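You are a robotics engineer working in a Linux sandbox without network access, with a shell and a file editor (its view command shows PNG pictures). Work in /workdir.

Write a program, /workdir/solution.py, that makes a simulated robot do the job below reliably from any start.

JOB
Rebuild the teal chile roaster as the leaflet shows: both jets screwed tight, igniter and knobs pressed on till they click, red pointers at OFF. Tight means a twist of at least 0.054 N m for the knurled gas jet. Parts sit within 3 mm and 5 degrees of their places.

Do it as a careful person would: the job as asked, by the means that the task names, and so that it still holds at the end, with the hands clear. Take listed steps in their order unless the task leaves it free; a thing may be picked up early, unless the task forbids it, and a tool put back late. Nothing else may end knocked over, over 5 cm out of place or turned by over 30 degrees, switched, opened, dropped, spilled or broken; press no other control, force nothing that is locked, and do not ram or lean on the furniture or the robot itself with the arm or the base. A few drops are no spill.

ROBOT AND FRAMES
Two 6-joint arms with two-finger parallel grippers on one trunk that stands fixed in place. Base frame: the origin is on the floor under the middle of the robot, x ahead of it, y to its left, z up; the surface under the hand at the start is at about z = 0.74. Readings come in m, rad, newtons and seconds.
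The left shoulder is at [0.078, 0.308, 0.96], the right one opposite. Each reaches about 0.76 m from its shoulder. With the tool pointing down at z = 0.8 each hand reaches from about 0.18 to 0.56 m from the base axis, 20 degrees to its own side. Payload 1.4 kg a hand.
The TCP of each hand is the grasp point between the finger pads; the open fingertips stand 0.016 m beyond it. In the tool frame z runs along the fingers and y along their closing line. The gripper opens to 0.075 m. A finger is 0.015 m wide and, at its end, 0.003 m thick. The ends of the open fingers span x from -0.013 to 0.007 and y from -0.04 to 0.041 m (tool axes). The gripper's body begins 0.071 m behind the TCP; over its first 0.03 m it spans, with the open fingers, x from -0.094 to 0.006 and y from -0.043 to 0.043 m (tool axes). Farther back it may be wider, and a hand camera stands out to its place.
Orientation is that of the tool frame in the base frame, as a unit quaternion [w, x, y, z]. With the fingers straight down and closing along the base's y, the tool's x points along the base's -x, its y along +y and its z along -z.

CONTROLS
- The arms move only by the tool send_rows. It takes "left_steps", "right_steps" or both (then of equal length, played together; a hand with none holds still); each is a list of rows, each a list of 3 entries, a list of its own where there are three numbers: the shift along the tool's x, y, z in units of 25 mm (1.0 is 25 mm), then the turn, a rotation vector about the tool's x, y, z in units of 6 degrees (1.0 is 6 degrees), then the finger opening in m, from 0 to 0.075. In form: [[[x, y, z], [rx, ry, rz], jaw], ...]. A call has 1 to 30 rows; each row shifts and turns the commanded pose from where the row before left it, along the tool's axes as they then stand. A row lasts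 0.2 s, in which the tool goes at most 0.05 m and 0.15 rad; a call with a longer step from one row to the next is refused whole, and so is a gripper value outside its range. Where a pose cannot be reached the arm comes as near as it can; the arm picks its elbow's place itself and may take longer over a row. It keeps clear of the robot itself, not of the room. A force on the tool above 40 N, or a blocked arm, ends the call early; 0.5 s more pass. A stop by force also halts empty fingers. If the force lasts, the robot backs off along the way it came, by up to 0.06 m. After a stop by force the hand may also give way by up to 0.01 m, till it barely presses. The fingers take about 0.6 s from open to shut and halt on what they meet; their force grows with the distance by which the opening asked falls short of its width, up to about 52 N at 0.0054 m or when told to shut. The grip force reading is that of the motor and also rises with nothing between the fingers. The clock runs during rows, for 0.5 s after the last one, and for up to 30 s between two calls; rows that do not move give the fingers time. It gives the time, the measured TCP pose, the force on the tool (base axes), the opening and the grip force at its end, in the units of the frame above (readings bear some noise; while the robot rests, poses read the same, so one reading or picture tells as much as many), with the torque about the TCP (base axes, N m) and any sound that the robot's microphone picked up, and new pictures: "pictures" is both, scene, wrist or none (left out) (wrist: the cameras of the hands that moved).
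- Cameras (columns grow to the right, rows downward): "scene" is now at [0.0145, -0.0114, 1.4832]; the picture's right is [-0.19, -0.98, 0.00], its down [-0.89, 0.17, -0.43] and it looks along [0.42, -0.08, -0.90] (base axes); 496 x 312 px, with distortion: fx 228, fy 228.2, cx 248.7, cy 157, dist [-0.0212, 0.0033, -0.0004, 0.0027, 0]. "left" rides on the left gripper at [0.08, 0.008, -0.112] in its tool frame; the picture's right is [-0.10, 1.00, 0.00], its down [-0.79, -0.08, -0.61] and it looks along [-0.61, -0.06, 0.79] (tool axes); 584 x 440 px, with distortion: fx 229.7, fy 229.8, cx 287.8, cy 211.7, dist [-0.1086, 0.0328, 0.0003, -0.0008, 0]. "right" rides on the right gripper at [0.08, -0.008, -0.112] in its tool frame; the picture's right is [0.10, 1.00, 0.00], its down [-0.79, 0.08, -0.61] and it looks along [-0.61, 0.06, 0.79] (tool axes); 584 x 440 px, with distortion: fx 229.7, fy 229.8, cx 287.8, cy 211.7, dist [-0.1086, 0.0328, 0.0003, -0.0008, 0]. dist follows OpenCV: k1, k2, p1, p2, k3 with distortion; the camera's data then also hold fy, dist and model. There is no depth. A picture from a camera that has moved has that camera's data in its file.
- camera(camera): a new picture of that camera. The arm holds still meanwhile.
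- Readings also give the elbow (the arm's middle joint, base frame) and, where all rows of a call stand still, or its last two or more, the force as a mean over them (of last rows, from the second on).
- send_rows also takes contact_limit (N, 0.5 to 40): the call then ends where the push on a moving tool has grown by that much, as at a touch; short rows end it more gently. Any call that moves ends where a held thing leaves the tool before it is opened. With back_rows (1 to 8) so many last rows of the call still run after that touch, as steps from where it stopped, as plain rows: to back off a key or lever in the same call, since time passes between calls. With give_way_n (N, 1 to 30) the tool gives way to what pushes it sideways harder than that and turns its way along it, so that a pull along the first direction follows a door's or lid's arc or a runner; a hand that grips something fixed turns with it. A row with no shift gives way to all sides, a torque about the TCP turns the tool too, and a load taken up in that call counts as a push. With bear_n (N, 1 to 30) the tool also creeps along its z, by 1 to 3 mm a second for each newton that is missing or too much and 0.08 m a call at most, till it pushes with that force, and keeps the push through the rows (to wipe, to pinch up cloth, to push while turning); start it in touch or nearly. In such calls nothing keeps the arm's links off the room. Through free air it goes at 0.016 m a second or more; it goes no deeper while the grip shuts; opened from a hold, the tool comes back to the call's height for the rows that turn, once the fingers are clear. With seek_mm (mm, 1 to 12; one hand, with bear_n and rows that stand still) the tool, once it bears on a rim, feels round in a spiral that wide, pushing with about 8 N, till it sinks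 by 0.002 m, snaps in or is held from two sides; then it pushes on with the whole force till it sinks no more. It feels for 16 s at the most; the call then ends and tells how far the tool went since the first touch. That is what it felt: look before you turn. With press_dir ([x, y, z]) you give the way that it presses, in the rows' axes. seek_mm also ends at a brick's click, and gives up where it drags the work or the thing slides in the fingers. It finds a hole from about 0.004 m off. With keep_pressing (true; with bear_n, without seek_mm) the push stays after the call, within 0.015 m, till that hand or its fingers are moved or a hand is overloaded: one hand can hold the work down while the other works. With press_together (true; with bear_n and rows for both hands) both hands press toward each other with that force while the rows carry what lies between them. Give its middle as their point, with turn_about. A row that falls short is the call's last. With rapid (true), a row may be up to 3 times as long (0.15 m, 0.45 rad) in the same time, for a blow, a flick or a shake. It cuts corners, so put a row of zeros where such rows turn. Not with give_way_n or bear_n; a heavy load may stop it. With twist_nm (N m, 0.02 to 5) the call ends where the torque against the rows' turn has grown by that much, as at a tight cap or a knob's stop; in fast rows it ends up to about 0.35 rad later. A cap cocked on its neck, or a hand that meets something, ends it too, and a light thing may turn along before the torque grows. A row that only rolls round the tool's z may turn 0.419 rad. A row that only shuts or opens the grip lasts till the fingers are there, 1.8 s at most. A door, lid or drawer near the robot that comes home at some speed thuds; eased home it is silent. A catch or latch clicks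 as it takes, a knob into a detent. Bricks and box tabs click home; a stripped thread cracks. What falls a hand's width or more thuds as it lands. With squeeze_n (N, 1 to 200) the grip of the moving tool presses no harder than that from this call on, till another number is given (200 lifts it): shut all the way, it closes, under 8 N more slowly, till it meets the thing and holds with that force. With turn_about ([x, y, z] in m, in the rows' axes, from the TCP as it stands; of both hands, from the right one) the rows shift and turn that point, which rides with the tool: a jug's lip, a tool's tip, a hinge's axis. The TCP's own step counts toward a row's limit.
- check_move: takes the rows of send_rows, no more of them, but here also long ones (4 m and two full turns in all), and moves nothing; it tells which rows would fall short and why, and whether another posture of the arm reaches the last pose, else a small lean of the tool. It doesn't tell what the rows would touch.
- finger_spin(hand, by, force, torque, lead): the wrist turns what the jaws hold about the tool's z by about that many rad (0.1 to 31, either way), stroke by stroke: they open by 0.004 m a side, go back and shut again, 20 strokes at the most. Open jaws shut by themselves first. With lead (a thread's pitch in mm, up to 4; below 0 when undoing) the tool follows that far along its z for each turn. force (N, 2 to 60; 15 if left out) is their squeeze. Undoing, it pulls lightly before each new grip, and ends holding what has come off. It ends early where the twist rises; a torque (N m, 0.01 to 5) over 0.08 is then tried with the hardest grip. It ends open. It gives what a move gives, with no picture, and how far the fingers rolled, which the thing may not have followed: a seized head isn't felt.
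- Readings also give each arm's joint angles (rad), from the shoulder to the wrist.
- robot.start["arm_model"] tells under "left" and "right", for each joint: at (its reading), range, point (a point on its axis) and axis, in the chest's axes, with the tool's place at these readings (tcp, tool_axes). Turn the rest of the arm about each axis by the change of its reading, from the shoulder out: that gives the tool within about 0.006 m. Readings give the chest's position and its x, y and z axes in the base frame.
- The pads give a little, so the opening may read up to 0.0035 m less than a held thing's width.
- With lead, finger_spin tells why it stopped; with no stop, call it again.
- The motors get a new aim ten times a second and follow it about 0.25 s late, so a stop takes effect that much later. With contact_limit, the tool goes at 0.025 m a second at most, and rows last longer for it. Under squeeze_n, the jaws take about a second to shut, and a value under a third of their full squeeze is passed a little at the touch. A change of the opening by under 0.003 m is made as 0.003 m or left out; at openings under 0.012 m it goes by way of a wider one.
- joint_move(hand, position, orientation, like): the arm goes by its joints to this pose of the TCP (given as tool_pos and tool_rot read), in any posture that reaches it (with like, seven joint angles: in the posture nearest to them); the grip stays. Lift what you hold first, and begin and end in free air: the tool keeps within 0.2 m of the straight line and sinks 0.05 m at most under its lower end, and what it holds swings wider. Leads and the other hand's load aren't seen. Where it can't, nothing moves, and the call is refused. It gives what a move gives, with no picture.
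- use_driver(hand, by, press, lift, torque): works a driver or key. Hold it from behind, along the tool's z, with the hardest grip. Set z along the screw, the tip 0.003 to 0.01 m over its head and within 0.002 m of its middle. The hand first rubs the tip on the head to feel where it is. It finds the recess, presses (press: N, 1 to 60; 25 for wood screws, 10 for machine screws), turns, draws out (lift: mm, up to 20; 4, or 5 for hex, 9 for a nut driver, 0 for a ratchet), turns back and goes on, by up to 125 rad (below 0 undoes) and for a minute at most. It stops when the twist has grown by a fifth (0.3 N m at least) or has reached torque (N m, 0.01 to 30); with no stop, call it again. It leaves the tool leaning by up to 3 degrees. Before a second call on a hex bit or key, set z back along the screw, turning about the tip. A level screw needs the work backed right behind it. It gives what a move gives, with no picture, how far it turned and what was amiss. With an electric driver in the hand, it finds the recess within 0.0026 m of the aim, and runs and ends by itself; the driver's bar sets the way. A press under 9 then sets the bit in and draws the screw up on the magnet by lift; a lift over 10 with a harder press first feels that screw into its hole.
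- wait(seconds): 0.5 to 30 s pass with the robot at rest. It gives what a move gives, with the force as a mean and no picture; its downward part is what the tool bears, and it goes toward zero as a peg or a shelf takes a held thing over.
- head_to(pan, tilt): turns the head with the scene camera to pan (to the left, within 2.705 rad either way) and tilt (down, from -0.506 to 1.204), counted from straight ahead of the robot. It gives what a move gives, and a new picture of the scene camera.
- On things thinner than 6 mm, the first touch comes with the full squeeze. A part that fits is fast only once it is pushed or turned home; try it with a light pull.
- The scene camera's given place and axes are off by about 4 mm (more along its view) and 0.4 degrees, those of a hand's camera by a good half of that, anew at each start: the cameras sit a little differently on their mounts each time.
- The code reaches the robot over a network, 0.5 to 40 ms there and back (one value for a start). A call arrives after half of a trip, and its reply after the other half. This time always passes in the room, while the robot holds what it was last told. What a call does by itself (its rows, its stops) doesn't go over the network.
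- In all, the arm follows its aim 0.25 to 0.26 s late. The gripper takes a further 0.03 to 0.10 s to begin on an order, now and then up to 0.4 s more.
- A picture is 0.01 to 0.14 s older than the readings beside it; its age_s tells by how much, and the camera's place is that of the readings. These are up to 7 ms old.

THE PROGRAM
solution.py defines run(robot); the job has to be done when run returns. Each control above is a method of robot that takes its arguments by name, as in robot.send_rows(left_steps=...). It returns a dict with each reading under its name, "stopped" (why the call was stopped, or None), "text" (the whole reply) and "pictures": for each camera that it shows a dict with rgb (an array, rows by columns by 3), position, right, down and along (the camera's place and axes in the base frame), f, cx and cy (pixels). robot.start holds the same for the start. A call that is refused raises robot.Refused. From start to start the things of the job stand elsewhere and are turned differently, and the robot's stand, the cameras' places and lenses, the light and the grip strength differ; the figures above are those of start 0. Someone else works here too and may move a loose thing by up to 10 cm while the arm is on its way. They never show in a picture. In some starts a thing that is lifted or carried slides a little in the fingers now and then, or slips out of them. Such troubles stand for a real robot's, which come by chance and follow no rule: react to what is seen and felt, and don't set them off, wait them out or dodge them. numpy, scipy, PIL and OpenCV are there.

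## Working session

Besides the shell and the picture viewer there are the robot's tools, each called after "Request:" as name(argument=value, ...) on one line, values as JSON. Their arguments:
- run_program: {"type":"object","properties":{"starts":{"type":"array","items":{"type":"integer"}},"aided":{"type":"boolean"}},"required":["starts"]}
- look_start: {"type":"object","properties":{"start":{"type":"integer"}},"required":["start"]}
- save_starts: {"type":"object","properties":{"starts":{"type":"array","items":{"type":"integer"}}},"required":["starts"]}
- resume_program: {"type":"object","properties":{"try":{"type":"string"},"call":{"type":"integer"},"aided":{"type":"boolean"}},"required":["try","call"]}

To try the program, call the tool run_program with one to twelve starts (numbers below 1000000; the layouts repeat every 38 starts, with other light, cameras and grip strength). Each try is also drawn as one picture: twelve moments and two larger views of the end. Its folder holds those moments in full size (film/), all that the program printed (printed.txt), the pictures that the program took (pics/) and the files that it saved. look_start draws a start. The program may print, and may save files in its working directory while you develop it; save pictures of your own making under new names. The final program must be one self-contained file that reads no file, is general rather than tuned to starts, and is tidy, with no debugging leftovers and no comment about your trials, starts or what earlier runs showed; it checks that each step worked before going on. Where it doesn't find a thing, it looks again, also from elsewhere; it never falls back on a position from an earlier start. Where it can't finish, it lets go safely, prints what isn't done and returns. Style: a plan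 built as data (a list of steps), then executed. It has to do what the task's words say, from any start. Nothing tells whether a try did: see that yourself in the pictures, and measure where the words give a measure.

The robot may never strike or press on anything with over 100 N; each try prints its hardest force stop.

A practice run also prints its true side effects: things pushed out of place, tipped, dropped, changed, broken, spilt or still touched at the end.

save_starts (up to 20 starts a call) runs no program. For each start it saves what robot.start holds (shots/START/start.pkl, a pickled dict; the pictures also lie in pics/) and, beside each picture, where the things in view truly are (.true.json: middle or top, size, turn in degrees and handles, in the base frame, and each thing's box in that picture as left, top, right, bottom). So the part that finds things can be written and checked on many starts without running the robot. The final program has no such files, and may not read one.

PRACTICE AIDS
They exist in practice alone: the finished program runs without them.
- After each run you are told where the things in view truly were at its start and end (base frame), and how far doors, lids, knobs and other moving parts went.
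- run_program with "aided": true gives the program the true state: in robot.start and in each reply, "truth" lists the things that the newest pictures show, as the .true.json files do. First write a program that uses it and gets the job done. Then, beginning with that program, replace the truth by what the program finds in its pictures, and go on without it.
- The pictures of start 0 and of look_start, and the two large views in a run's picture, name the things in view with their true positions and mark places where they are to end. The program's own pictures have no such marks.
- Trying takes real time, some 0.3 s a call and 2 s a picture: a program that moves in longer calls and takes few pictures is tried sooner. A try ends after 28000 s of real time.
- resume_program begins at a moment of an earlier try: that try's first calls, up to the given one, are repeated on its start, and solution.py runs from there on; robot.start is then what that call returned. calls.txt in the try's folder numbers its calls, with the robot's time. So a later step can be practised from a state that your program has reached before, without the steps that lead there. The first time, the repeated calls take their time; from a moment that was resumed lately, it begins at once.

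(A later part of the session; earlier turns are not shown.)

Request:
run_program(starts=[10,11,22,23,24,27,30,32,35,37,8,19], aided=true)

```text
start 10: the program ran to its end; ended at 1742 s after 975 calls; force stops 0; side effects: none; picture: runs/052_start10/film.png
truly, at the start (base frame, m): chile roaster middle [0.557, -0.011, 0.779], turned -87.0 degrees; burner body middle [0.685, 0.221, 0.767], turned 107.0 degrees; large flame ring middle [0.647, 0.367, 0.753], turned -90.0 degrees; large flame cover middle [0.498, 0.365, 0.752], turned -90.0 degrees; small flame ring middle [0.556, 0.175, 0.753], turned 86.0 degrees; small flame cover middle [0.53, 0.255, 0.753], turned -90.0 degrees; pan support middle [0.464, -0.285, 0.784], turned -180.0 degrees; pan support middle [0.464, -0.325, 0.784], turned -180.0 degrees; pan support middle [0.464, -0.365, 0.784], turned -180.0 degrees; pan support middle [0.464, -0.405, 0.784], turned -180.0 degrees; roasting screen middle [0.622, -0.3, 0.758], turned -90.0 degrees; knurled gas jet middle [0.422, -0.185, 0.77], turned -90.0 degrees; knurled gas jet middle [0.468, -0.185, 0.77], turned -90.0 degrees; spark igniter middle [0.5, -0.247, 0.746], turned 75.0 degrees; gas knob middle [0.425, 0.178, 0.76], turned 12.0 degrees; gas knob middle [0.396, 0.258, 0.757], turned -39.0 degrees
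truly, at the end (base frame, m): chile roaster middle [0.34, -0.013, 0.779], turned -92.0 degrees; burner body middle [0.363, -0.014, 0.822], turned 90.0 degrees; large flame ring middle [0.364, -0.014, 0.831], turned -94.0 degrees; large flame cover middle [0.363, -0.014, 0.838], turned -91.0 degrees; small flame ring middle [0.363, -0.014, 0.843], turned 26.0 degrees; small flame cover middle [0.363, -0.014, 0.851], turned 29.0 degrees; pan support middle [0.421, 0.042, 0.839], turned 43.0 degrees; pan support middle [0.417, -0.072, 0.839], turned -47.0 degrees; pan support middle [0.307, 0.046, 0.839], turned 133.0 degrees; pan support middle [0.303, -0.069, 0.839], turned -137.0 degrees; roasting screen middle [0.36, -0.052, 0.888], turned -92.0 degrees; spark igniter middle [0.288, -0.011, 0.817], turned 16.0 degrees; gas knob middle [0.226, 0.046, 0.816], turned -92.0 degrees; gas knob middle [0.223, -0.064, 0.816], turned -92.0 degrees; mill spindle middle [0.445, 0.498, 0.838], turned -90.0 degrees; crank washer middle [0.445, 0.548, 0.778], turned -90.0 degrees

start 11: the program ran to its end; ended at 2223 s after 1208 calls; force stops 0; side effects: none; picture: runs/052_start11/film.png
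truly, at the start (base frame, m): chile roaster middle [0.568, -0.013, 0.779], turned -88.0 degrees; burner body middle [0.647, 0.221, 0.767], turned -90.0 degrees; large flame ring middle [0.63, 0.349, 0.753], turned -91.0 degrees; large flame cover middle [0.454, 0.371, 0.752], turned -87.0 degrees; small flame ring middle [0.53, 0.183, 0.753], turned -90.0 degrees; small flame cover middle [0.546, 0.245, 0.753], turned -173.0 degrees; pan support middle [0.464, -0.285, 0.784], turned -180.0 degrees; pan support middle [0.464, -0.325, 0.784], turned -180.0 degrees; pan support middle [0.464, -0.365, 0.784], turned -180.0 degrees; pan support middle [0.464, -0.405, 0.784], turned -180.0 degrees; roasting screen middle [0.626, -0.401, 0.758], turned 89.0 degrees; knurled gas jet middle [0.422, -0.185, 0.77], turned -90.0 degrees; knurled gas jet middle [0.468, -0.185, 0.77], turned -90.0 degrees; spark igniter middle [0.389, -0.229, 0.746], turned 139.0 degrees; gas knob middle [0.469, 0.174, 0.76], turned -133.0 degrees; gas knob middle [0.477, 0.26, 0.76], turned -178.0 degrees
truly, at the end (base frame, m): chile roaster middle [0.329, -0.012, 0.779], turned -94.0 degrees; burner body middle [0.352, -0.013, 0.822], turned -94.0 degrees; large flame cover middle [0.35, -0.014, 0.838], turned 178.0 degrees; small flame ring middle [0.352, -0.013, 0.843], turned -91.0 degrees; small flame cover middle [0.352, -0.014, 0.851], turned -12.0 degrees; pan support middle [0.404, -0.076, 0.839], turned -49.0 degrees; pan support middle [0.412, 0.039, 0.839], turned 41.0 degrees; pan support middle [0.298, 0.048, 0.839], turned 131.0 degrees; pan support middle [0.289, -0.067, 0.839], turned -139.0 degrees; roasting screen middle [0.348, -0.05, 0.888], turned -95.0 degrees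; spark igniter middle [0.277, -0.009, 0.817], turned 15.0 degrees; gas knob middle [0.217, 0.051, 0.816], turned -95.0 degrees; gas knob middle [0.209, -0.059, 0.816], turned -94.0 degrees; mill spindle middle [0.445, 0.498, 0.838], turned -90.0 degrees; crank washer middle [0.445, 0.548, 0.778], turned -90.0 degrees; spindle block middle [0.445, 0.52, 0.758], turned -90.0 degrees

start 22: the program ran to its end; ended at 1789 s after 993 calls; force stops 0; side effects: none; picture: runs/052_start22/film.png
truly, at the start (base frame, m): chile roaster middle [0.589, -0.053, 0.779], turned -88.0 degrees; burner body middle [0.734, 0.174, 0.767], turned -98.0 degrees; large flame ring middle [0.697, 0.317, 0.753], turned -90.0 degrees; large flame cover middle [0.464, 0.328, 0.752], turned 109.0 degrees; small flame ring middle [0.433, 0.203, 0.747], turned -166.0 degrees; small flame cover middle [0.587, 0.257, 0.753], turned -60.0 degrees; pan support middle [0.514, -0.335, 0.784], turned -180.0 degrees; pan support middle [0.514, -0.375, 0.784], turned -180.0 degrees; pan support middle [0.514, -0.415, 0.784], turned -180.0 degrees; pan support middle [0.514, -0.455, 0.784], turned -180.0 degrees; roasting screen middle [0.672, -0.35, 0.758], turned -90.0 degrees; knurled gas jet middle [0.472, -0.235, 0.77], turned -90.0 degrees; knurled gas jet middle [0.518, -0.235, 0.77], turned -90.0 degrees; spark igniter middle [0.495, -0.285, 0.769], turned -90.0 degrees; gas knob middle [0.478, 0.14, 0.76], turned -28.0 degrees; gas knob middle [0.599, 0.188, 0.76], turned 9.0 degrees
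truly, at the end (base frame, m): chile roaster middle [0.334, -0.058, 0.779], turned -96.0 degrees; burner body middle [0.356, -0.059, 0.822], turned -96.0 degrees; large flame cover middle [0.356, -0.06, 0.838], turned 12.0 degrees; small flame ring middle [0.356, -0.06, 0.843], turned 31.0 degrees; small flame cover middle [0.356, -0.06, 0.851], turned -63.0 degrees; pan support middle [0.419, -0.009, 0.839], turned 39.0 degrees; pan support middle [0.407, -0.123, 0.839], turned -51.0 degrees; pan support middle [0.305, 0.003, 0.839], turned 129.0 degrees; pan support middle [0.293, -0.111, 0.839], turned -142.0 degrees; roasting screen middle [0.353, -0.097, 0.888], turned -96.0 degrees; spark igniter middle [0.283, -0.052, 0.817], turned -95.0 degrees; gas knob middle [0.224, 0.009, 0.816], turned -96.0 degrees; gas knob middle [0.213, -0.101, 0.816], turned -98.0 degrees; mill spindle middle [0.495, 0.448, 0.838], turned -90.0 degrees; crank washer middle [0.495, 0.498, 0.778], turned -90.0 degrees; spindle block middle [0.495, 0.47, 0.758], turned -90.0 degrees

start 23: the program ran to its end; ended at 1758 s after 961 calls; force stops 0; side effects: none; picture: runs/052_start23/film.png
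truly, at the start (base frame, m): chile roaster middle [0.61, -0.107, 0.779], turned 88.0 degrees; burner body middle [0.699, 0.112, 0.767], turned -90.0 degrees; large flame ring middle [0.699, 0.258, 0.753], turned -90.0 degrees; large flame cover middle [0.55, 0.256, 0.752], turned -90.0 degrees; small flame ring middle [0.582, 0.074, 0.753], turned -90.0 degrees; small flame cover middle [0.556, 0.136, 0.753], turned 163.0 degrees; pan support middle [0.517, -0.438, 0.784], turned -177.0 degrees; pan support middle [0.518, -0.477, 0.784], turned -177.0 degrees; pan support middle [0.52, -0.517, 0.784], turned -177.0 degrees; roasting screen middle [0.672, -0.4, 0.758], turned -90.0 degrees; knurled gas jet middle [0.469, -0.299, 0.77], turned -87.0 degrees; knurled gas jet middle [0.515, -0.297, 0.77], turned -87.0 degrees; spark igniter middle [0.435, -0.371, 0.746], turned 143.0 degrees; gas knob middle [0.468, 0.106, 0.76], turned -135.0 degrees; gas knob middle [0.389, 0.183, 0.754], turned 137.0 degrees; mill spindle middle [0.495, 0.398, 0.838], turned -90.0 degrees
truly, at the end (base frame, m): chile roaster middle [0.345, -0.111, 0.779], turned 92.0 degrees; burner body middle [0.324, -0.111, 0.822], turned -88.0 degrees; large flame cover middle [0.323, -0.11, 0.838], turned -166.0 degrees; small flame cover middle [0.323, -0.112, 0.851], turned 106.0 degrees; pan support middle [0.383, -0.167, 0.839], turned -43.0 degrees; pan support middle [0.264, -0.056, 0.839], turned 137.0 degrees; pan support middle [0.268, -0.171, 0.839], turned -133.0 degrees; pan support middle [0.378, -0.052, 0.839], turned 47.0 degrees; roasting screen middle [0.323, -0.077, 0.888], turned 92.0 degrees; gas knob middle [0.459, -0.052, 0.816], turned 92.0 degrees; gas knob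 middle [0.463, -0.161, 0.816], turned 92.0 degrees; mill spindle middle [0.495, 0.398, 0.838], turned -90.0 degrees; crank washer middle [0.495, 0.448, 0.778], turned -90.0 degrees; parts stand middle [0.496, -0.408, 0.751], turned -88.0 degrees; spindle block middle [0.495, 0.42, 0.758], turned -90.0 degrees; wing nut middle [0.475, 0.55, 0.749], turned 10.0 degrees

start 24: the program ran to its end; ended at 2585 s after 1387 calls; force stops 0; side effects: none; picture: runs/052_start24/film.png
truly, at the start (base frame, m): chile roaster middle [0.554, -0.101, 0.779], turned -87.0 degrees; burner body middle [0.647, 0.121, 0.767], turned -90.0 degrees; large flame ring middle [0.647, 0.267, 0.753], turned -90.0 degrees; large flame cover middle [0.498, 0.265, 0.752], turned -90.0 degrees; small flame ring middle [0.342, 0.259, 0.747], turned -54.0 degrees; small flame cover middle [0.53, 0.155, 0.753], turned -90.0 degrees; pan support middle [0.468, -0.38, 0.784], turned 178.0 degrees; pan support middle [0.467, -0.42, 0.784], turned 178.0 degrees; pan support middle [0.466, -0.46, 0.784], turned 178.0 degrees; pan support middle [0.464, -0.5, 0.784], turned 178.0 degrees; roasting screen middle [0.623, -0.398, 0.758], turned -91.0 degrees; knurled gas jet middle [0.429, -0.279, 0.77], turned -92.0 degrees; knurled gas jet middle [0.475, -0.28, 0.77], turned -92.0 degrees; spark igniter middle [0.4, -0.307, 0.746], turned -110.0 degrees; gas knob middle [0.485, 0.078, 0.76], turned -69.0 degrees; gas knob middle [0.445, 0.159, 0.76], turned -125.0 degrees
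truly, at the end (base frame, m): chile roaster middle [0.339, -0.106, 0.779], turned -94.0 degrees; burner body middle [0.362, -0.108, 0.822], turned -92.0 degrees; large flame cover middle [0.361, -0.107, 0.838], turned -141.0 degrees; small flame ring middle [0.361, -0.108, 0.843], turned -134.0 degrees; small flame cover middle [0.362, -0.108, 0.851], turned -94.0 degrees; pan support middle [0.299, -0.16, 0.839], turned -139.0 degrees; pan support middle [0.422, -0.055, 0.839], turned 41.0 degrees; pan support middle [0.413, -0.169, 0.839], turned -49.0 degrees; pan support middle [0.308, -0.046, 0.839], turned 131.0 degrees; roasting screen middle [0.358, -0.145, 0.888], turned -94.0 degrees; spark igniter middle [0.287, -0.102, 0.817], turned 112.0 degrees; gas knob middle [0.219, -0.152, 0.816], turned -94.0 degrees; gas knob middle [0.227, -0.043, 0.816], turned -94.0 degrees; mill spindle middle [0.445, 0.398, 0.838], turned -90.0 degrees; crank washer middle [0.445, 0.448, 0.778], turned -90.0 degrees; spindle block middle [0.445, 0.42, 0.758], turned -90.0 degrees

start 27: the program ran to its end; ended at 2221 s after 1197 calls; force stops 0; side effects: none; picture: runs/052_start27/film.png
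truly, at the start (base frame, m): chile roaster middle [0.541, 0.047, 0.779], turned -96.0 degrees; burner body middle [0.647, 0.271, 0.767], turned -90.0 degrees; large flame ring middle [0.647, 0.417, 0.753], turned -90.0 degrees; large flame cover middle [0.498, 0.415, 0.752], turned -90.0 degrees; small flame cover middle [0.53, 0.305, 0.753], turned -90.0 degrees; pan support middle [0.464, -0.235, 0.784], turned -180.0 degrees; pan support middle [0.464, -0.275, 0.784], turned -180.0 degrees; pan support middle [0.464, -0.315, 0.784], turned -180.0 degrees; pan support middle [0.464, -0.355, 0.784], turned -180.0 degrees; roasting screen middle [0.622, -0.25, 0.758], turned -90.0 degrees; knurled gas jet middle [0.422, -0.135, 0.77], turned -90.0 degrees; knurled gas jet middle [0.468, -0.135, 0.77], turned -90.0 degrees; spark igniter middle [0.504, -0.165, 0.746], turned -133.0 degrees; gas knob middle [0.445, 0.237, 0.76], turned -65.0 degrees; gas knob middle [0.445, 0.309, 0.76], turned -125.0 degrees; parts stand middle [0.445, -0.245, 0.751], turned -90.0 degrees
truly, at the end (base frame, m): chile roaster middle [0.332, 0.043, 0.779], turned -91.0 degrees; burner body middle [0.355, 0.042, 0.822], turned -91.0 degrees; large flame cover middle [0.355, 0.042, 0.838], turned -96.0 degrees; small flame ring middle [0.355, 0.042, 0.843], turned -91.0 degrees; small flame cover middle [0.53, 0.305, 0.753], turned -90.0 degrees; pan support middle [0.298, 0.101, 0.839], turned 134.0 degrees; pan support middle [0.295, -0.013, 0.839], turned -136.0 degrees; pan support middle [0.413, 0.099, 0.839], turned 44.0 degrees; pan support middle [0.41, -0.016, 0.839], turned -46.0 degrees; roasting screen middle [0.352, 0.008, 0.888], turned -91.0 degrees; spark igniter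 middle [0.297, 0.255, 0.746], turned -30.0 degrees; gas knob middle [0.215, -0.009, 0.816], turned -92.0 degrees; gas knob middle [0.217, 0.101, 0.816], turned -91.0 degrees; mill spindle middle [0.445, 0.548, 0.838], turned -90.0 degrees; crank washer middle [0.445, 0.598, 0.778], turned -90.0 degrees; spindle block middle [0.445, 0.57, 0.758], turned -90.0 degrees

start 30: the program ran to its end; ended at 1709 s after 955 calls; force stops 0; side effects: none; picture: runs/052_start30/film.png
truly, at the start (base frame, m): chile roaster middle [0.569, -0.001, 0.779], turned -91.0 degrees; burner body middle [0.647, 0.221, 0.767], turned -90.0 degrees; large flame ring middle [0.647, 0.367, 0.753], turned -90.0 degrees; large flame cover middle [0.498, 0.365, 0.752], turned -90.0 degrees; small flame ring middle [0.53, 0.183, 0.753], turned -90.0 degrees; small flame cover middle [0.53, 0.255, 0.753], turned -90.0 degrees; pan support middle [0.464, -0.285, 0.784], turned -180.0 degrees; pan support middle [0.464, -0.325, 0.784], turned -180.0 degrees; pan support middle [0.464, -0.365, 0.784], turned -180.0 degrees; pan support middle [0.464, -0.405, 0.784], turned -180.0 degrees; roasting screen middle [0.623, -0.3, 0.758], turned -90.0 degrees; knurled gas jet middle [0.422, -0.185, 0.77], turned -90.0 degrees; knurled gas jet middle [0.468, -0.185, 0.77], turned -90.0 degrees; spark igniter middle [0.445, -0.235, 0.769], turned -90.0 degrees; gas knob middle [0.445, 0.187, 0.76], turned -65.0 degrees; gas knob middle [0.347, 0.296, 0.754], turned 75.0 degrees
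truly, at the end (base frame, m): chile roaster middle [0.336, -0.006, 0.779], turned -96.0 degrees; burner body middle [0.357, -0.007, 0.822], turned -95.0 degrees; large flame cover middle [0.355, -0.007, 0.838], turned -97.0 degrees; small flame ring middle [0.357, -0.007, 0.843], turned 71.0 degrees; small flame cover middle [0.357, -0.007, 0.851], turned 24.0 degrees; pan support middle [0.409, -0.071, 0.839], turned -51.0 degrees; pan support middle [0.42, 0.043, 0.839], turned 39.0 degrees; pan support middle [0.306, 0.055, 0.839], turned 129.0 degrees; pan support middle [0.295, -0.059, 0.839], turned -141.0 degrees; roasting screen middle [0.354, -0.044, 0.888], turned -96.0 degrees; spark igniter middle [0.284, 0.0, 0.817], turned -101.0 degrees; gas knob middle [0.215, -0.049, 0.816], turned -96.0 degrees; gas knob middle [0.226, 0.061, 0.816], turned -96.0 degrees; mill spindle middle [0.445, 0.498, 0.838], turned -90.0 degrees; crank washer middle [0.445, 0.548, 0.778], turned -90.0 degrees; spindle block middle [0.445, 0.52, 0.758], turned -90.0 degrees

start 32: the program ran to its end; ended at 2104 s after 1146 calls; force stops 0; side effects: none; picture: runs/052_start32/film.png
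truly, at the start (base frame, m): chile roaster middle [0.573, 0.05, 0.779], turned -90.0 degrees; burner body middle [0.657, 0.265, 0.767], turned 25.0 degrees; large flame ring middle [0.7, 0.423, 0.753], turned -176.0 degrees; large flame cover middle [0.498, 0.415, 0.752], turned -90.0 degrees; small flame ring middle [0.391, 0.395, 0.75], turned -7.0 degrees; small flame cover middle [0.515, 0.288, 0.753], turned -142.0 degrees; pan support middle [0.464, -0.235, 0.784], turned -180.0 degrees; pan support middle [0.464, -0.275, 0.784], turned -180.0 degrees; pan support middle [0.464, -0.315, 0.784], turned -180.0 degrees; pan support middle [0.464, -0.355, 0.784], turned -180.0 degrees; roasting screen middle [0.622, -0.25, 0.758], turned -90.0 degrees; knurled gas jet middle [0.422, -0.135, 0.77], turned -90.0 degrees; knurled gas jet middle [0.468, -0.135, 0.77], turned -90.0 degrees; spark igniter middle [0.497, -0.199, 0.746], turned -96.0 degrees; gas knob middle [0.39, 0.254, 0.754], turned 118.0 degrees; gas knob middle [0.353, 0.321, 0.754], turned -77.0 degrees
truly, at the end (base frame, m): chile roaster middle [0.33, 0.054, 0.779], turned -84.0 degrees; burner body middle [0.352, 0.056, 0.822], turned -84.0 degrees; large flame cover middle [0.353, 0.055, 0.838], turned -86.0 degrees; small flame cover middle [0.351, 0.056, 0.851], turned -16.0 degrees; pan support middle [0.403, 0.12, 0.839], turned 51.0 degrees; pan support middle [0.416, 0.006, 0.839], turned -39.0 degrees; pan support middle [0.289, 0.107, 0.839], turned 141.0 degrees; pan support middle [0.302, -0.006, 0.839], turned -129.0 degrees; roasting screen middle [0.357, 0.021, 0.888], turned -84.0 degrees; knurled gas jet middle [0.301, -0.204, 0.747], turned 0.0 degrees; spark igniter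 middle [0.279, 0.049, 0.817], turned -116.0 degrees; gas knob middle [0.221, -0.013, 0.816], turned -83.0 degrees; gas knob middle [0.209, 0.096, 0.816], turned -83.0 degrees; mill spindle middle [0.445, 0.548, 0.838], turned -90.0 degrees; crank washer middle [0.445, 0.598, 0.778], turned -90.0 degrees; spindle block middle [0.445, 0.57, 0.758], turned -90.0 degrees

start 35: the program ran to its end; ended at 1815 s after 998 calls; force stops 0; side effects: none; picture: runs/052_start35/film.png
truly, at the start (base frame, m): chile roaster middle [0.608, -0.057, 0.779], turned -90.0 degrees; burner body middle [0.766, 0.17, 0.767], turned -144.0 degrees; large flame ring middle [0.697, 0.317, 0.753], turned -90.0 degrees; large flame cover middle [0.548, 0.315, 0.752], turned -90.0 degrees; small flame ring middle [0.598, 0.128, 0.753], turned -108.0 degrees; small flame cover middle [0.392, 0.236, 0.747], turned -14.0 degrees; pan support middle [0.514, -0.335, 0.784], turned -180.0 degrees; pan support middle [0.514, -0.375, 0.784], turned -180.0 degrees; pan support middle [0.514, -0.415, 0.784], turned -180.0 degrees; pan support middle [0.514, -0.455, 0.784], turned -180.0 degrees; roasting screen middle [0.661, -0.363, 0.758], turned -90.0 degrees; knurled gas jet middle [0.472, -0.235, 0.77], turned -90.0 degrees; gas knob middle [0.495, 0.137, 0.76], turned -65.0 degrees; gas knob middle [0.523, 0.216, 0.76], turned -34.0 degrees; mill spindle middle [0.495, 0.448, 0.838], turned -90.0 degrees; crank washer middle [0.495, 0.498, 0.778], turned -90.0 degrees
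truly, at the end (base frame, m): chile roaster middle [0.333, -0.06, 0.779], turned -97.0 degrees; burner body middle [0.354, -0.062, 0.822], turned -98.0 degrees; large flame cover middle [0.353, -0.062, 0.838], turned -158.0 degrees; small flame cover middle [0.355, -0.061, 0.851], turned -170.0 degrees; pan support middle [0.405, -0.126, 0.839], turned -52.0 degrees; pan support middle [0.418, -0.012, 0.839], turned 38.0 degrees; pan support middle [0.304, 0.001, 0.839], turned 128.0 degrees; pan support middle [0.291, -0.113, 0.839], turned -142.0 degrees; roasting screen middle [0.351, -0.099, 0.888], turned -97.0 degrees; spark igniter middle [0.281, -0.054, 0.817], turned -97.0 degrees; gas knob middle [0.224, 0.009, 0.816], turned -97.0 degrees; gas knob middle [0.211, -0.101, 0.816], turned -97.0 degrees; mill spindle middle [0.495, 0.448, 0.838], turned -90.0 degrees; crank washer middle [0.495, 0.498, 0.778], turned -90.0 degrees; spindle block middle [0.495, 0.47, 0.758], turned -90.0 degrees; parts stand middle [0.494, -0.345, 0.751], turned -90.0 degrees

start 37: the program ran to its end; ended at 1672 s after 942 calls; force stops 0; side effects: none; picture: runs/052_start37/film.png
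truly, at the start (base frame, m): chile roaster middle [0.573, 0.0, 0.779], turned -90.0 degrees; burner body middle [0.681, 0.211, 0.767], turned 71.0 degrees; large flame ring middle [0.647, 0.367, 0.753], turned -90.0 degrees; large flame cover middle [0.498, 0.365, 0.752], turned -90.0 degrees; small flame ring middle [0.36, 0.324, 0.747], turned 103.0 degrees; small flame cover middle [0.53, 0.255, 0.753], turned -90.0 degrees; pan support middle [0.466, -0.281, 0.784], turned 180.0 degrees; pan support middle [0.465, -0.321, 0.784], turned 180.0 degrees; pan support middle [0.465, -0.361, 0.784], turned 180.0 degrees; pan support middle [0.465, -0.401, 0.784], turned 180.0 degrees; roasting screen middle [0.624, -0.288, 0.758], turned -90.0 degrees; knurled gas jet middle [0.424, -0.181, 0.77], turned -90.0 degrees; knurled gas jet middle [0.47, -0.181, 0.77], turned -90.0 degrees; spark igniter middle [0.447, -0.231, 0.769], turned -90.0 degrees; gas knob middle [0.386, 0.177, 0.754], turned 165.0 degrees; gas knob middle [0.445, 0.259, 0.76], turned -125.0 degrees
truly, at the end (base frame, m): chile roaster middle [0.338, 0.003, 0.779], turned -84.0 degrees; burner body middle [0.36, 0.006, 0.822], turned 95.0 degrees; large flame cover middle [0.36, 0.006, 0.838], turned -87.0 degrees; small flame ring middle [0.36, 0.006, 0.843], turned 141.0 degrees; small flame cover middle [0.36, 0.005, 0.851], turned 67.0 degrees; pan support middle [0.423, -0.047, 0.839], turned -39.0 degrees; pan support middle [0.411, 0.068, 0.839], turned 51.0 degrees; pan support middle [0.297, 0.056, 0.839], turned 141.0 degrees; pan support middle [0.309, -0.058, 0.839], turned -130.0 degrees; roasting screen middle [0.366, -0.03, 0.888], turned -79.0 degrees; spark igniter middle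 [0.287, -0.003, 0.817], turned -83.0 degrees; gas knob middle [0.228, -0.064, 0.816], turned -83.0 degrees; gas knob middle [0.217, 0.046, 0.816], turned -84.0 degrees; mill spindle middle [0.445, 0.498, 0.838], turned -90.0 degrees; crank washer middle [0.445, 0.548, 0.778], turned -90.0 degrees; spindle block middle [0.445, 0.52, 0.758], turned -90.0 degrees

start 8: the program ran to its end; ended at 2385 s after 1302 calls; force stops 0; side effects: none; picture: runs/052_start8/film.png
truly, at the start (base frame, m): chile roaster middle [0.623, 0.05, 0.779], turned -90.0 degrees; burner body middle [0.731, 0.264, 0.767], turned -109.0 degrees; large flame ring middle [0.697, 0.417, 0.753], turned -90.0 degrees; large flame cover middle [0.548, 0.415, 0.752], turned -90.0 degrees; small flame ring middle [0.58, 0.233, 0.753], turned -90.0 degrees; small flame cover middle [0.58, 0.305, 0.753], turned -90.0 degrees; pan support middle [0.514, -0.235, 0.784], turned -180.0 degrees; pan support middle [0.514, -0.275, 0.784], turned -180.0 degrees; pan support middle [0.514, -0.315, 0.784], turned -180.0 degrees; pan support middle [0.514, -0.355, 0.784], turned -180.0 degrees; roasting screen middle [0.672, -0.25, 0.758], turned -90.0 degrees; knurled gas jet middle [0.472, -0.135, 0.77], turned -90.0 degrees; knurled gas jet middle [0.518, -0.135, 0.77], turned -90.0 degrees; spark igniter middle [0.495, -0.185, 0.769], turned -90.0 degrees; gas knob middle [0.495, 0.237, 0.76], turned -65.0 degrees; gas knob middle [0.445, 0.302, 0.757], turned -25.0 degrees
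truly, at the end (base frame, m): chile roaster middle [0.329, 0.057, 0.779], turned -83.0 degrees; burner body middle [0.352, 0.059, 0.822], turned 97.0 degrees; large flame ring middle [0.352, 0.059, 0.831], turned 124.0 degrees; large flame cover middle [0.351, 0.06, 0.838], turned -83.0 degrees; small flame cover middle [0.353, 0.06, 0.851], turned -83.0 degrees; pan support middle [0.415, 0.01, 0.839], turned -38.0 degrees; pan support middle [0.401, 0.124, 0.839], turned 52.0 degrees; pan support middle [0.287, 0.11, 0.839], turned 142.0 degrees; pan support middle [0.302, -0.003, 0.839], turned -128.0 degrees; roasting screen middle [0.373, 0.043, 0.89], turned -91.0 degrees; spark igniter middle [0.278, 0.051, 0.817], turned -84.0 degrees; gas knob middle [0.207, 0.097, 0.816], turned -84.0 degrees; gas knob middle [0.221, -0.012, 0.816], turned -83.0 degrees; mill spindle middle [0.495, 0.548, 0.838], turned -90.0 degrees; crank washer middle [0.495, 0.598, 0.778], turned -90.0 degrees; spindle block middle [0.495, 0.57, 0.758], turned -90.0 degrees

start 19: the program ran to its end; ended at 1762 s after 968 calls; force stops 0; side effects: none; picture: runs/052_start19/film.png
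truly, at the start (base frame, m): chile roaster middle [0.61, 0.056, 0.779], turned -87.0 degrees; burner body middle [0.697, 0.271, 0.767], turned -90.0 degrees; large flame ring middle [0.713, 0.413, 0.753], turned -159.0 degrees; large flame cover middle [0.548, 0.415, 0.752], turned -90.0 degrees; small flame ring middle [0.58, 0.233, 0.753], turned -90.0 degrees; small flame cover middle [0.58, 0.305, 0.753], turned -90.0 degrees; pan support middle [0.521, -0.225, 0.784], turned -179.0 degrees; pan support middle [0.522, -0.265, 0.784], turned -179.0 degrees; pan support middle [0.522, -0.305, 0.784], turned -179.0 degrees; pan support middle [0.523, -0.345, 0.784], turned -179.0 degrees; roasting screen middle [0.672, -0.25, 0.758], turned -90.0 degrees; knurled gas jet middle [0.477, -0.126, 0.77], turned -89.0 degrees; knurled gas jet middle [0.523, -0.125, 0.77], turned -89.0 degrees; spark igniter middle [0.501, -0.175, 0.769], turned -89.0 degrees; gas knob middle [0.477, 0.231, 0.76], turned 60.0 degrees; gas knob middle [0.466, 0.314, 0.76], turned -25.0 degrees
truly, at the end (base frame, m): chile roaster middle [0.334, 0.058, 0.779], turned -83.0 degrees; burner body middle [0.355, 0.06, 0.822], turned -83.0 degrees; large flame ring middle [0.355, 0.061, 0.831], turned -152.0 degrees; large flame cover middle [0.356, 0.06, 0.838], turned -83.0 degrees; small flame ring middle [0.355, 0.06, 0.843], turned -53.0 degrees; small flame cover middle [0.355, 0.06, 0.851], turned -83.0 degrees; pan support middle [0.405, 0.125, 0.839], turned 52.0 degrees; pan support middle [0.292, 0.11, 0.839], turned 142.0 degrees; pan support middle [0.42, 0.011, 0.839], turned -38.0 degrees; pan support middle [0.306, -0.004, 0.839], turned -128.0 degrees; roasting screen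 middle [0.362, 0.024, 0.888], turned -82.0 degrees; spark igniter middle [0.282, 0.051, 0.817], turned -83.0 degrees; gas knob middle [0.226, -0.011, 0.816], turned -83.0 degrees; gas knob middle [0.212, 0.098, 0.816], turned -81.0 degrees; mill spindle middle [0.495, 0.548, 0.838], turned -90.0 degrees; crank washer middle [0.495, 0.598, 0.778], turned -90.0 degrees
```

```bash
cd /workdir && python tools/lg.py 052 '*' 0 | grep -E '#####|!!|WRONG|OOR|END' | cut -c1-420
```

```text
##### 052_start10
#13 t27 bring_roaster: #26BLK #76OOR
#376 t626 in the igniter: R198 R63 via l.69 d-0.4 R24 l.29 !!#431[the roaster is not where it was] l.30 d6.8 d7.1 d-0.6 i.69 i.57 [-0.5 -1.2 0.5] 2.12 -0.05 T[1.4 0.2 0. ] 0 PRESS 16N
#941 t1678 on the supports: R15 l.50 #956<check_move every row is in reach> l.83 d0.0 i.73 i.66 [-0.3 -1.7 0.3] 0.07 -0.19 WRONG-True[-0.4 -3.9 -0.5] 0
#974 t1738 stand_back: END t1742 real 2144 cpu 77
##### 052_start11
#12 t24 bring_roaster: #74OOR
#241 t401 right gas jet: R0 !!#245[the gas jet is not where it was] R0 l.80 d5.8 d5.8 d1.9 i.92 i.85 [-0.2 -0.6 -0.3] 2.87 -0.05 T[0. -0.2 0. ] 0 SCREW 1105/0.18
#400 t669 in the igniter: R368 R51 via l.78 d0.0 R24 l.34 !!#466[the roaster is not where it was] l.49 d1.8 i.50 i.45 [0.1 3.4 -0.4] 1.65 0.29 i.73 i.65 [1. 1.9 -0.1] 7.19 -0.02 WRONG-True[1. 3.4 2. ] 17 PRESS !!#522[the igniter does not click] 16N
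#625 t1101 small flame ring: L2 l.67 d-0.5 i.85 i.86 [1.8 1.4 0.6] 1.63 0.01 i.83 i.76 [2. 1.8 -0.1] 1.94 -0.02 WRONG-False[1.3 0.6 0. ] 0 !!#665[the small flame ring does not sit right] R3 l.72 d0.0 i.76 i.76 [0.7 0.6 0.4] 1.85 0.08 T[0.3 0.5 0. ] 0
#1068 t1951 on the supports: R63 via l.49 d0.0 L23 l.69 !!#1103[the roaster is not where it was] l.64 d0.0 i.68 i.72 [-1.9 -0.6 0.6] 0.33 4.35 i.75 i.65 [-2.3 -0.5 0.3] 0.31 4.89 WRONG-False[-0. -3.2 -0.5] 0 !!#1134[the roasting screen does not sit right] R0 l.64 #1148<check_move every row is in reach> l.68 d0.0 i.71 i.69 [3.5 0.3 -0.1] 0.45 -1.48 i.74 i.66 [3.5 -0.1 -0.5] 0.28 -1.36 WRONG-False[1.9 -2.1 -0.5] 0 !!#1
#1207 t2220 stand_back: END t2223 real 2613 cpu 108
##### 052_start19
#13 t28 bring_roaster: #72OOR
#99 t161 left gas jet: R8 !!#103[the gas jet is not where it was] R8 l.92 d4.5 d4.4 d0.3 i.89 i.81 [-0.2 0.3 -0.5] 1.47 -0.83 T[0.3 0.2 0. ] 0 SCREW 1081/0.16
#434 t760 over the jets: L48 l.43 d-0.3 i.93 i.82 [2.3 -0.4 -0.8] 0.18 0.45 i.73 i.93 [2.3 -0.3 -0.6] 0.25 0.62 WRONG-False[1.5 0.2 0.5] 0 !!#469[the burner body does not sit right] L0 l.90 d0.3 i.89 i.81 [0. -1.1 -0.8] 0.29 -0.29 T[-0.6 -0.6 0.5] 0
#497 t871 large flame ring: L48 l.90 d0.8 i.91 i.81 [0. -2.3 -0.1] 0.38 -0.11 i.90 i.78 [-0. -2.3 0.4] 0.37 -0.06 WRONG-False[-0.7 -1.6 0. ] 0 !!#534[the large flame ring does not sit right] L0 l.89 d-0.1 i.87 i.90 [0.2 -0.1 -0.2] 0.32 0.06 T[-0.5 0.4 0. ] 0
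#934 t1698 on the supports: R22 l.53 #946<check_move every row is in reach> l.78 d0.0 i.79 i.70 [1.2 -0.8 -0.3] 0.92 -0.30 WRONG-True[1.9 -2.8 -0.5] 0
#967 t1758 stand_back: END t1762 real 2050 cpu 61
##### 052_start22
#12 t24 bring_roaster: #69OOR
#408 t667 over the jets: L73 !!#417[the fingers did not close on the part] L90 #433<send_rows stopped in row 5 (left hand): the held thing left the too> !!#433[the left arm stopped: stopped in row 5 (left hand): the held t] L98 via l.61 d0.8 L2 l.73 d0.5 i.87 i.74 [0.1 1. -0.7] 0.35 -1.78 T[0.3 1.3 0.5] 0
#992 t1786 stand_back: END t1789 real 2116 cpu 68
##### 052_start23
#433 t740 over the jets: L66 via #446<send_rows heard: thud | stopped in row 22 (left hand): the held thi> !!#446[the left arm stopped: stopped in row 22 (left hand): the held ] L6 l.67 d0.1 i.71 i.86 [-0.5 -0.6 -0.1] 0.28 -0.81 T[-0.7 -0.7 0.5] 0
#794 t1426 the left knob: R18 l.20 !!#807[the roaster is not where it was] l.03 d-1.0 i.85 i.79 [0. 0.2 0.4] 0.87 2.13 T[2.1 -0.9 0. ] 0 PRESS 20N
#960 t1752 stand_back: END t1758 real 2166 cpu 69
##### 052_start24
#14 t32 bring_roaster: #26BLK #29BLK #68OOR
#609 t1114 large flame ring: L13 l.97 d-0.5 i.90 i.83 [1.8 1.6 -0.1] 0.67 0.08 i.91 i.82 [1.9 1.4 -0.4] 0.82 0.34 WRONG-False[1.3 1.6 0. ] 0 !!#642[the large flame ring does not sit right] R0 l.73 d-0.2 i.81 i.82 [0.9 0.5 0.3] 0.72 0.03 T[0.3 1.5 0. ] 0
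#732 t1343 small flame cover: L10 l.00 d7.5 d7.5 d1.4 i.72 i.41 [2.5 -0.9 -1.5] 0.84 0.07 i.64 i.52 [3.7 -0.6 -3. ] 0.45 0.01 WRONG-False[1.5 -0.4 0. ] 0 !!#784[the small flame cover does not sit right] R0 l.75 d-2.2 i.52 i.66 [1.4 -2.9 0.2] 0.36 -0.11 i.60 i.74 [1.9 -2.3 -1.3] 1.34 -0.06 WRONG-False[0.5 -0.5 0. ] 0 !!#824[the small flame cover does not sit right] R0 l.78 d-0.3 i.46 i.54 [1.6 -0.7 -2.4] 1.44 0.06 T[1
#855 t1559 left pan support: R96 via #867<check_move left hand would fall short: row 20, 21, 22, 23, 24, 25, > #868<check_move left hand would fall short: row 21, 22, 23, 24, 25, 26, > #869<check_move left hand would fall short: row 20, 21, 22, 23, 24, 25, > #870<check_move every row is in reach> l.94 d0.3 R66 !!#896[something is in the fingers' way] R104 via #910<check_move every row is in reach> l.36 d3.1 L86 #941<
#984 t1813 right pan support: R5 #998<check_move every row is in reach> l.86 d0.1 i.70 i.59 [-1.6 -5.7 -0.5] 4.98 1.05 i.91 i.46 [-0.9 -2.7 -1. ] 2.81 1.57 WRONG-False[-1.8 0.6 -0.5] 0 !!#1027[the pan support does not sit right] R0 #1040<check_move every row is in reach> l.92 d-0.1 i.78 i.77 [0.5 -0.5 0.3] 0.87 -0.04 T[-0.8 1.6 -0.5] 0
#1098 t2034 right pan support: !!#1147[no pan support is to be found] R0 #1165<check_move left hand would fall short: row 20, 21, 22, 23, 24, 25, > #1166<check_move left hand would fall short: row 21, 22, 23, 24, 25, 26, > #1167<check_move left hand would fall short: row 21, 22, 23, 24, 25, 26, > #1168<check_move every row is in reach> l.92 d-0.5 i.66 i.80 [0.3 0.2 -1.5] 0.81 0.27 T[0.4 1.6 -0.5] 0
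#1314 t2443 on the supports: R17 l.55 #1326<check_move every row is in reach> l.77 d0.0 i.72 i.77 [1.2 -2.7 0.7] 0.80 3.19 i.73 i.78 [1.1 -2.8 0.5] 0.29 3.57 T[3. -4. -0.5] 0 !!#1353[the roasting screen does not sit right] R0 l.62 #1365<check_move every row is in reach> l.75 d0.0 i.71 i.76 [0.4 -1.5 0.8] 0.76 -0.57 T[-0. -3.2 -0.5] 0
#1386 t2580 stand_back: END t2585 real 3167 cpu 131
##### 052_start27
#14 t31 bring_roaster: #78OOR
#409 t714 in the igniter: R72 via l.49 d-0.2 R24 l.03 !!#452[the roaster is not where it was] l.04 d-0.5 i.36 i.30 i.44 i.50 [1.7 -4.2 2. ] 3.98 0.14 T[7.7 -17.8 -8. ] 61 !!#484[the igniter does not sit right] L1 !!#496[the fingers did not close on the part] L49 !!#520[the fingers did not close on the part] L65 !!#544[the fingers did not close on the part] L70 via l.41 d-1.5 L24 !!#586[the igniter is not where it was
#695 t1284 small flame cover: Linf !!#695[the small flame cover lies where no hand can take it] Linf !!#704[the small flame cover lies where no hand can take it] Linf !!#715[the small flame cover lies where no hand can take it] Linf !!#726[the small flame cover lies where no hand can take it] Linf !!#737[the small flame cover lies where no hand can take it] Linf !!#748[the small flame cover lies where no hand can tak
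#863 t1595 left pan support: R11 #874<send_rows stopped in row 5 (right hand): the held thing left the to> !!#874[the right arm stopped: stopped in row 5 (right hand): the held] R7 #891<check_move every row is in reach> l.69 d2.2 i.61 i.95 [0.8 0.2 0.3] 1.52 0.31 T[1.6 -0.9 -0.5] 0
#912 t1678 right pan support: R167 via #928<check_move every row is in reach> l.88 d-3.5 R92 #945OOR via #961<check_move every row is in reach> l.92 d13.5 d13.6 d-0.3 L0 #1003<check_move every row is in reach> l.90 d0.2 i.96 i.67 [0. 1.1 -0.1] 0.67 1.23 T[0.5 1.6 -0.5] 0
#1122 t2082 on the supports: R15 l.51 #1137<check_move every row is in reach> l.77 d0.0 i.64 i.68 [2.9 -1.4 -0.2] 0.62 -0.60 i.68 i.69 [3. -1.3 -0.4] 0.47 -0.44 WRONG-False[1.9 -2.2 -0.5] 0 !!#1164[the roasting screen does not sit right] R0 l.66 #1175<check_move every row is in reach> l.74 d0.0 i.67 i.68 [-0.5 1.4 -0.2] 0.52 -0.06 T[-1.1 -0.3 -0.5] 0
#1196 t2216 stand_back: END t2221 real 2554 cpu 150
##### 052_start30
#14 t32 bring_roaster: #75OOR
#880 t1576 on the supports: R15 l.58 #894<check_move every row is in reach> l.84 d0.0 i.79 i.76 [2.5 -0.3 0.4] 0.06 -0.05 i.80 i.74 [2.6 -0.4 0.3] 0.11 -0.11 WRONG-False[2.2 -1.3 -0.5] 0 !!#921[the roasting screen does not sit right] R0 l.74 #935<check_move every row is in reach> l.76 d0.0 i.79 i.76 [0.5 -0.1 0.9] 0.51 -0.35 T[0.2 -1.5 -0.5] 0
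#954 t1706 stand_back: END t1709 real 2132 cpu 49
##### 052_start32
#14 t31 bring_roaster: #72OOR
#256 t436 right gas jet: R102 via l.38 d2.2 R26 l.67 d1.5 i.23 i.16 i.24 i.26 T[6.4 30.4 -4. ] 90 !!#314[the gas jet does not sit right] L0 l.81 d3.0 d3.2 d3.1 d2.9 d2.8 d3.3 d3.0 l.68 d3.1 d2.9 d2.6 i.23 i.39 i.10 i.27 T[14.4 20.5 -4. ] 90 !!#436[the gas jet does not sit right] L110 !!#459[the gas jet is not where it was] R108 via l.90 d-1.5 R26 !!#480[GIVEN UP Overtime()]
#483 t865 in the igniter: R97 via l.56 d0.5 R24 l.38 !!#533[the roaster is not where it was] l.43 d6.3 d8.7 d0.8 i.98 i.69 [-0.1 -0.7 -0.1] 1.31 0.09 T[2.2 0.4 0. ] 0 PRESS 20N
#923 t1713 right pan support: R0 #937<check_move left hand would fall short: row 16, 17, 18, 19, 20, 21, > #938<check_move left hand would fall short: row 16, 17, 18, 19, 20, 21, > #939<check_move left hand would fall short: row 16, 17, 18, 19, 20, 21, > #940<check_move left hand would fall short: row 20, 21, 22, 23, 24, 25, > #941<check_move left hand would fall short: row 16, 17, 18, 19, 20, 21, > #942<check_move l
#1145 t2100 stand_back: END t2104 real 2585 cpu 107
##### 052_start35
#12 t24 bring_roaster: #69OOR
#419 t702 over the jets: L209 !!#419[the burner body lies where no hand can take it] L194 via l.65 d-0.5 L2 l.79 d-0.2 i.89 i.81 [-0.1 0.5 -0.3] 0.11 -0.72 T[-0.6 0.6 0.5] 0
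#925 t1675 on the supports: R31 l.40 #939<check_move every row is in reach> l.74 d0.0 i.70 i.63 [2. -1.3 -0.7] 0.99 -1.00 i.68 i.71 [1.9 -1.4 -0.9] 0.58 -0.73 T[1. -3.1 -0.5] 0 !!#964[the roasting screen does not sit right] R0 l.67 #976<check_move every row is in reach> l.72 d0.0 i.73 i.64 [0.9 -0.4 -0.5] 0.69 0.14 T[0.9 -2.1 -0.5] 0
#997 t1810 stand_back: END t1814 real 2212 cpu 84
##### 052_start37
#13 t28 bring_roaster: #72OOR
#244 t410 right gas jet: R0 !!#248[the gas jet is not where it was] R0 l.75 d0.5 i.96 i.88 [-0.4 -0.3 -0.4] 2.63 -0.32 T[0.2 -0.1 0. ] 0 SCREW 1089/0.18
#941 t1668 stand_back: END t1672 real 1940 cpu 60
##### 052_start8
#12 t24 bring_roaster: #77OOR
#134 t215 left gas jet: R8 l.79 d4.9 d4.6 d4.8 d4.9 d3.6 d4.8 d4.6 l.75 d4.3 d-1.9 i.81 i.71 [8.2 6.2 -3.6] 2.26 -0.76 i.93 i.85 [8.4 6. -3.6] 1.92 -0.98 T[9. 5.2 -3. ] 0 !!#226[the gas jet does not sit right] L5 l.79 d-0.8 i.93 i.78 [0.1 -0.1 -0.6] 2.66 0.05 T[0.3 0.2 0. ] 0 SCREW 1129/0.12
#507 t871 in the igniter: R0 !!#511[the igniter is not where it was] R0 l.40 d2.4 i.81 i.64 [-1.5 -0.7 0. ] 2.86 -0.18 T[1.1 0.4 0. ] 0 PRESS 16N
#566 t986 over the jets: L50 !!#574[the fingers did not close on the part] L71 #590<send_rows stopped in row 5 (left hand): the held thing left the too> !!#590[the left arm stopped: stopped in row 5 (left hand): the held t] L69 via l.63 d4.5 R2 l.67 d0.3 i.60 i.74 [1.5 -1. -0.5] 0.85 0.46 T[1.4 -0.8 0.5] 0
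#1075 t1957 on the supports: R27 #1084<send_rows stopped in row 17 (right hand): the held thing left the t> !!#1084[the right arm stopped: stopped in row 17 (right hand): the hel] !!#1143[no roasting screen is to be found] !!#1198[no roasting screen is to be found] !!#1254[no roasting screen is to be found] !!#1299[GIVEN UP Overtime()]
#1302 t2385 stand_back: END t2385 real 2659 cpu 113
```

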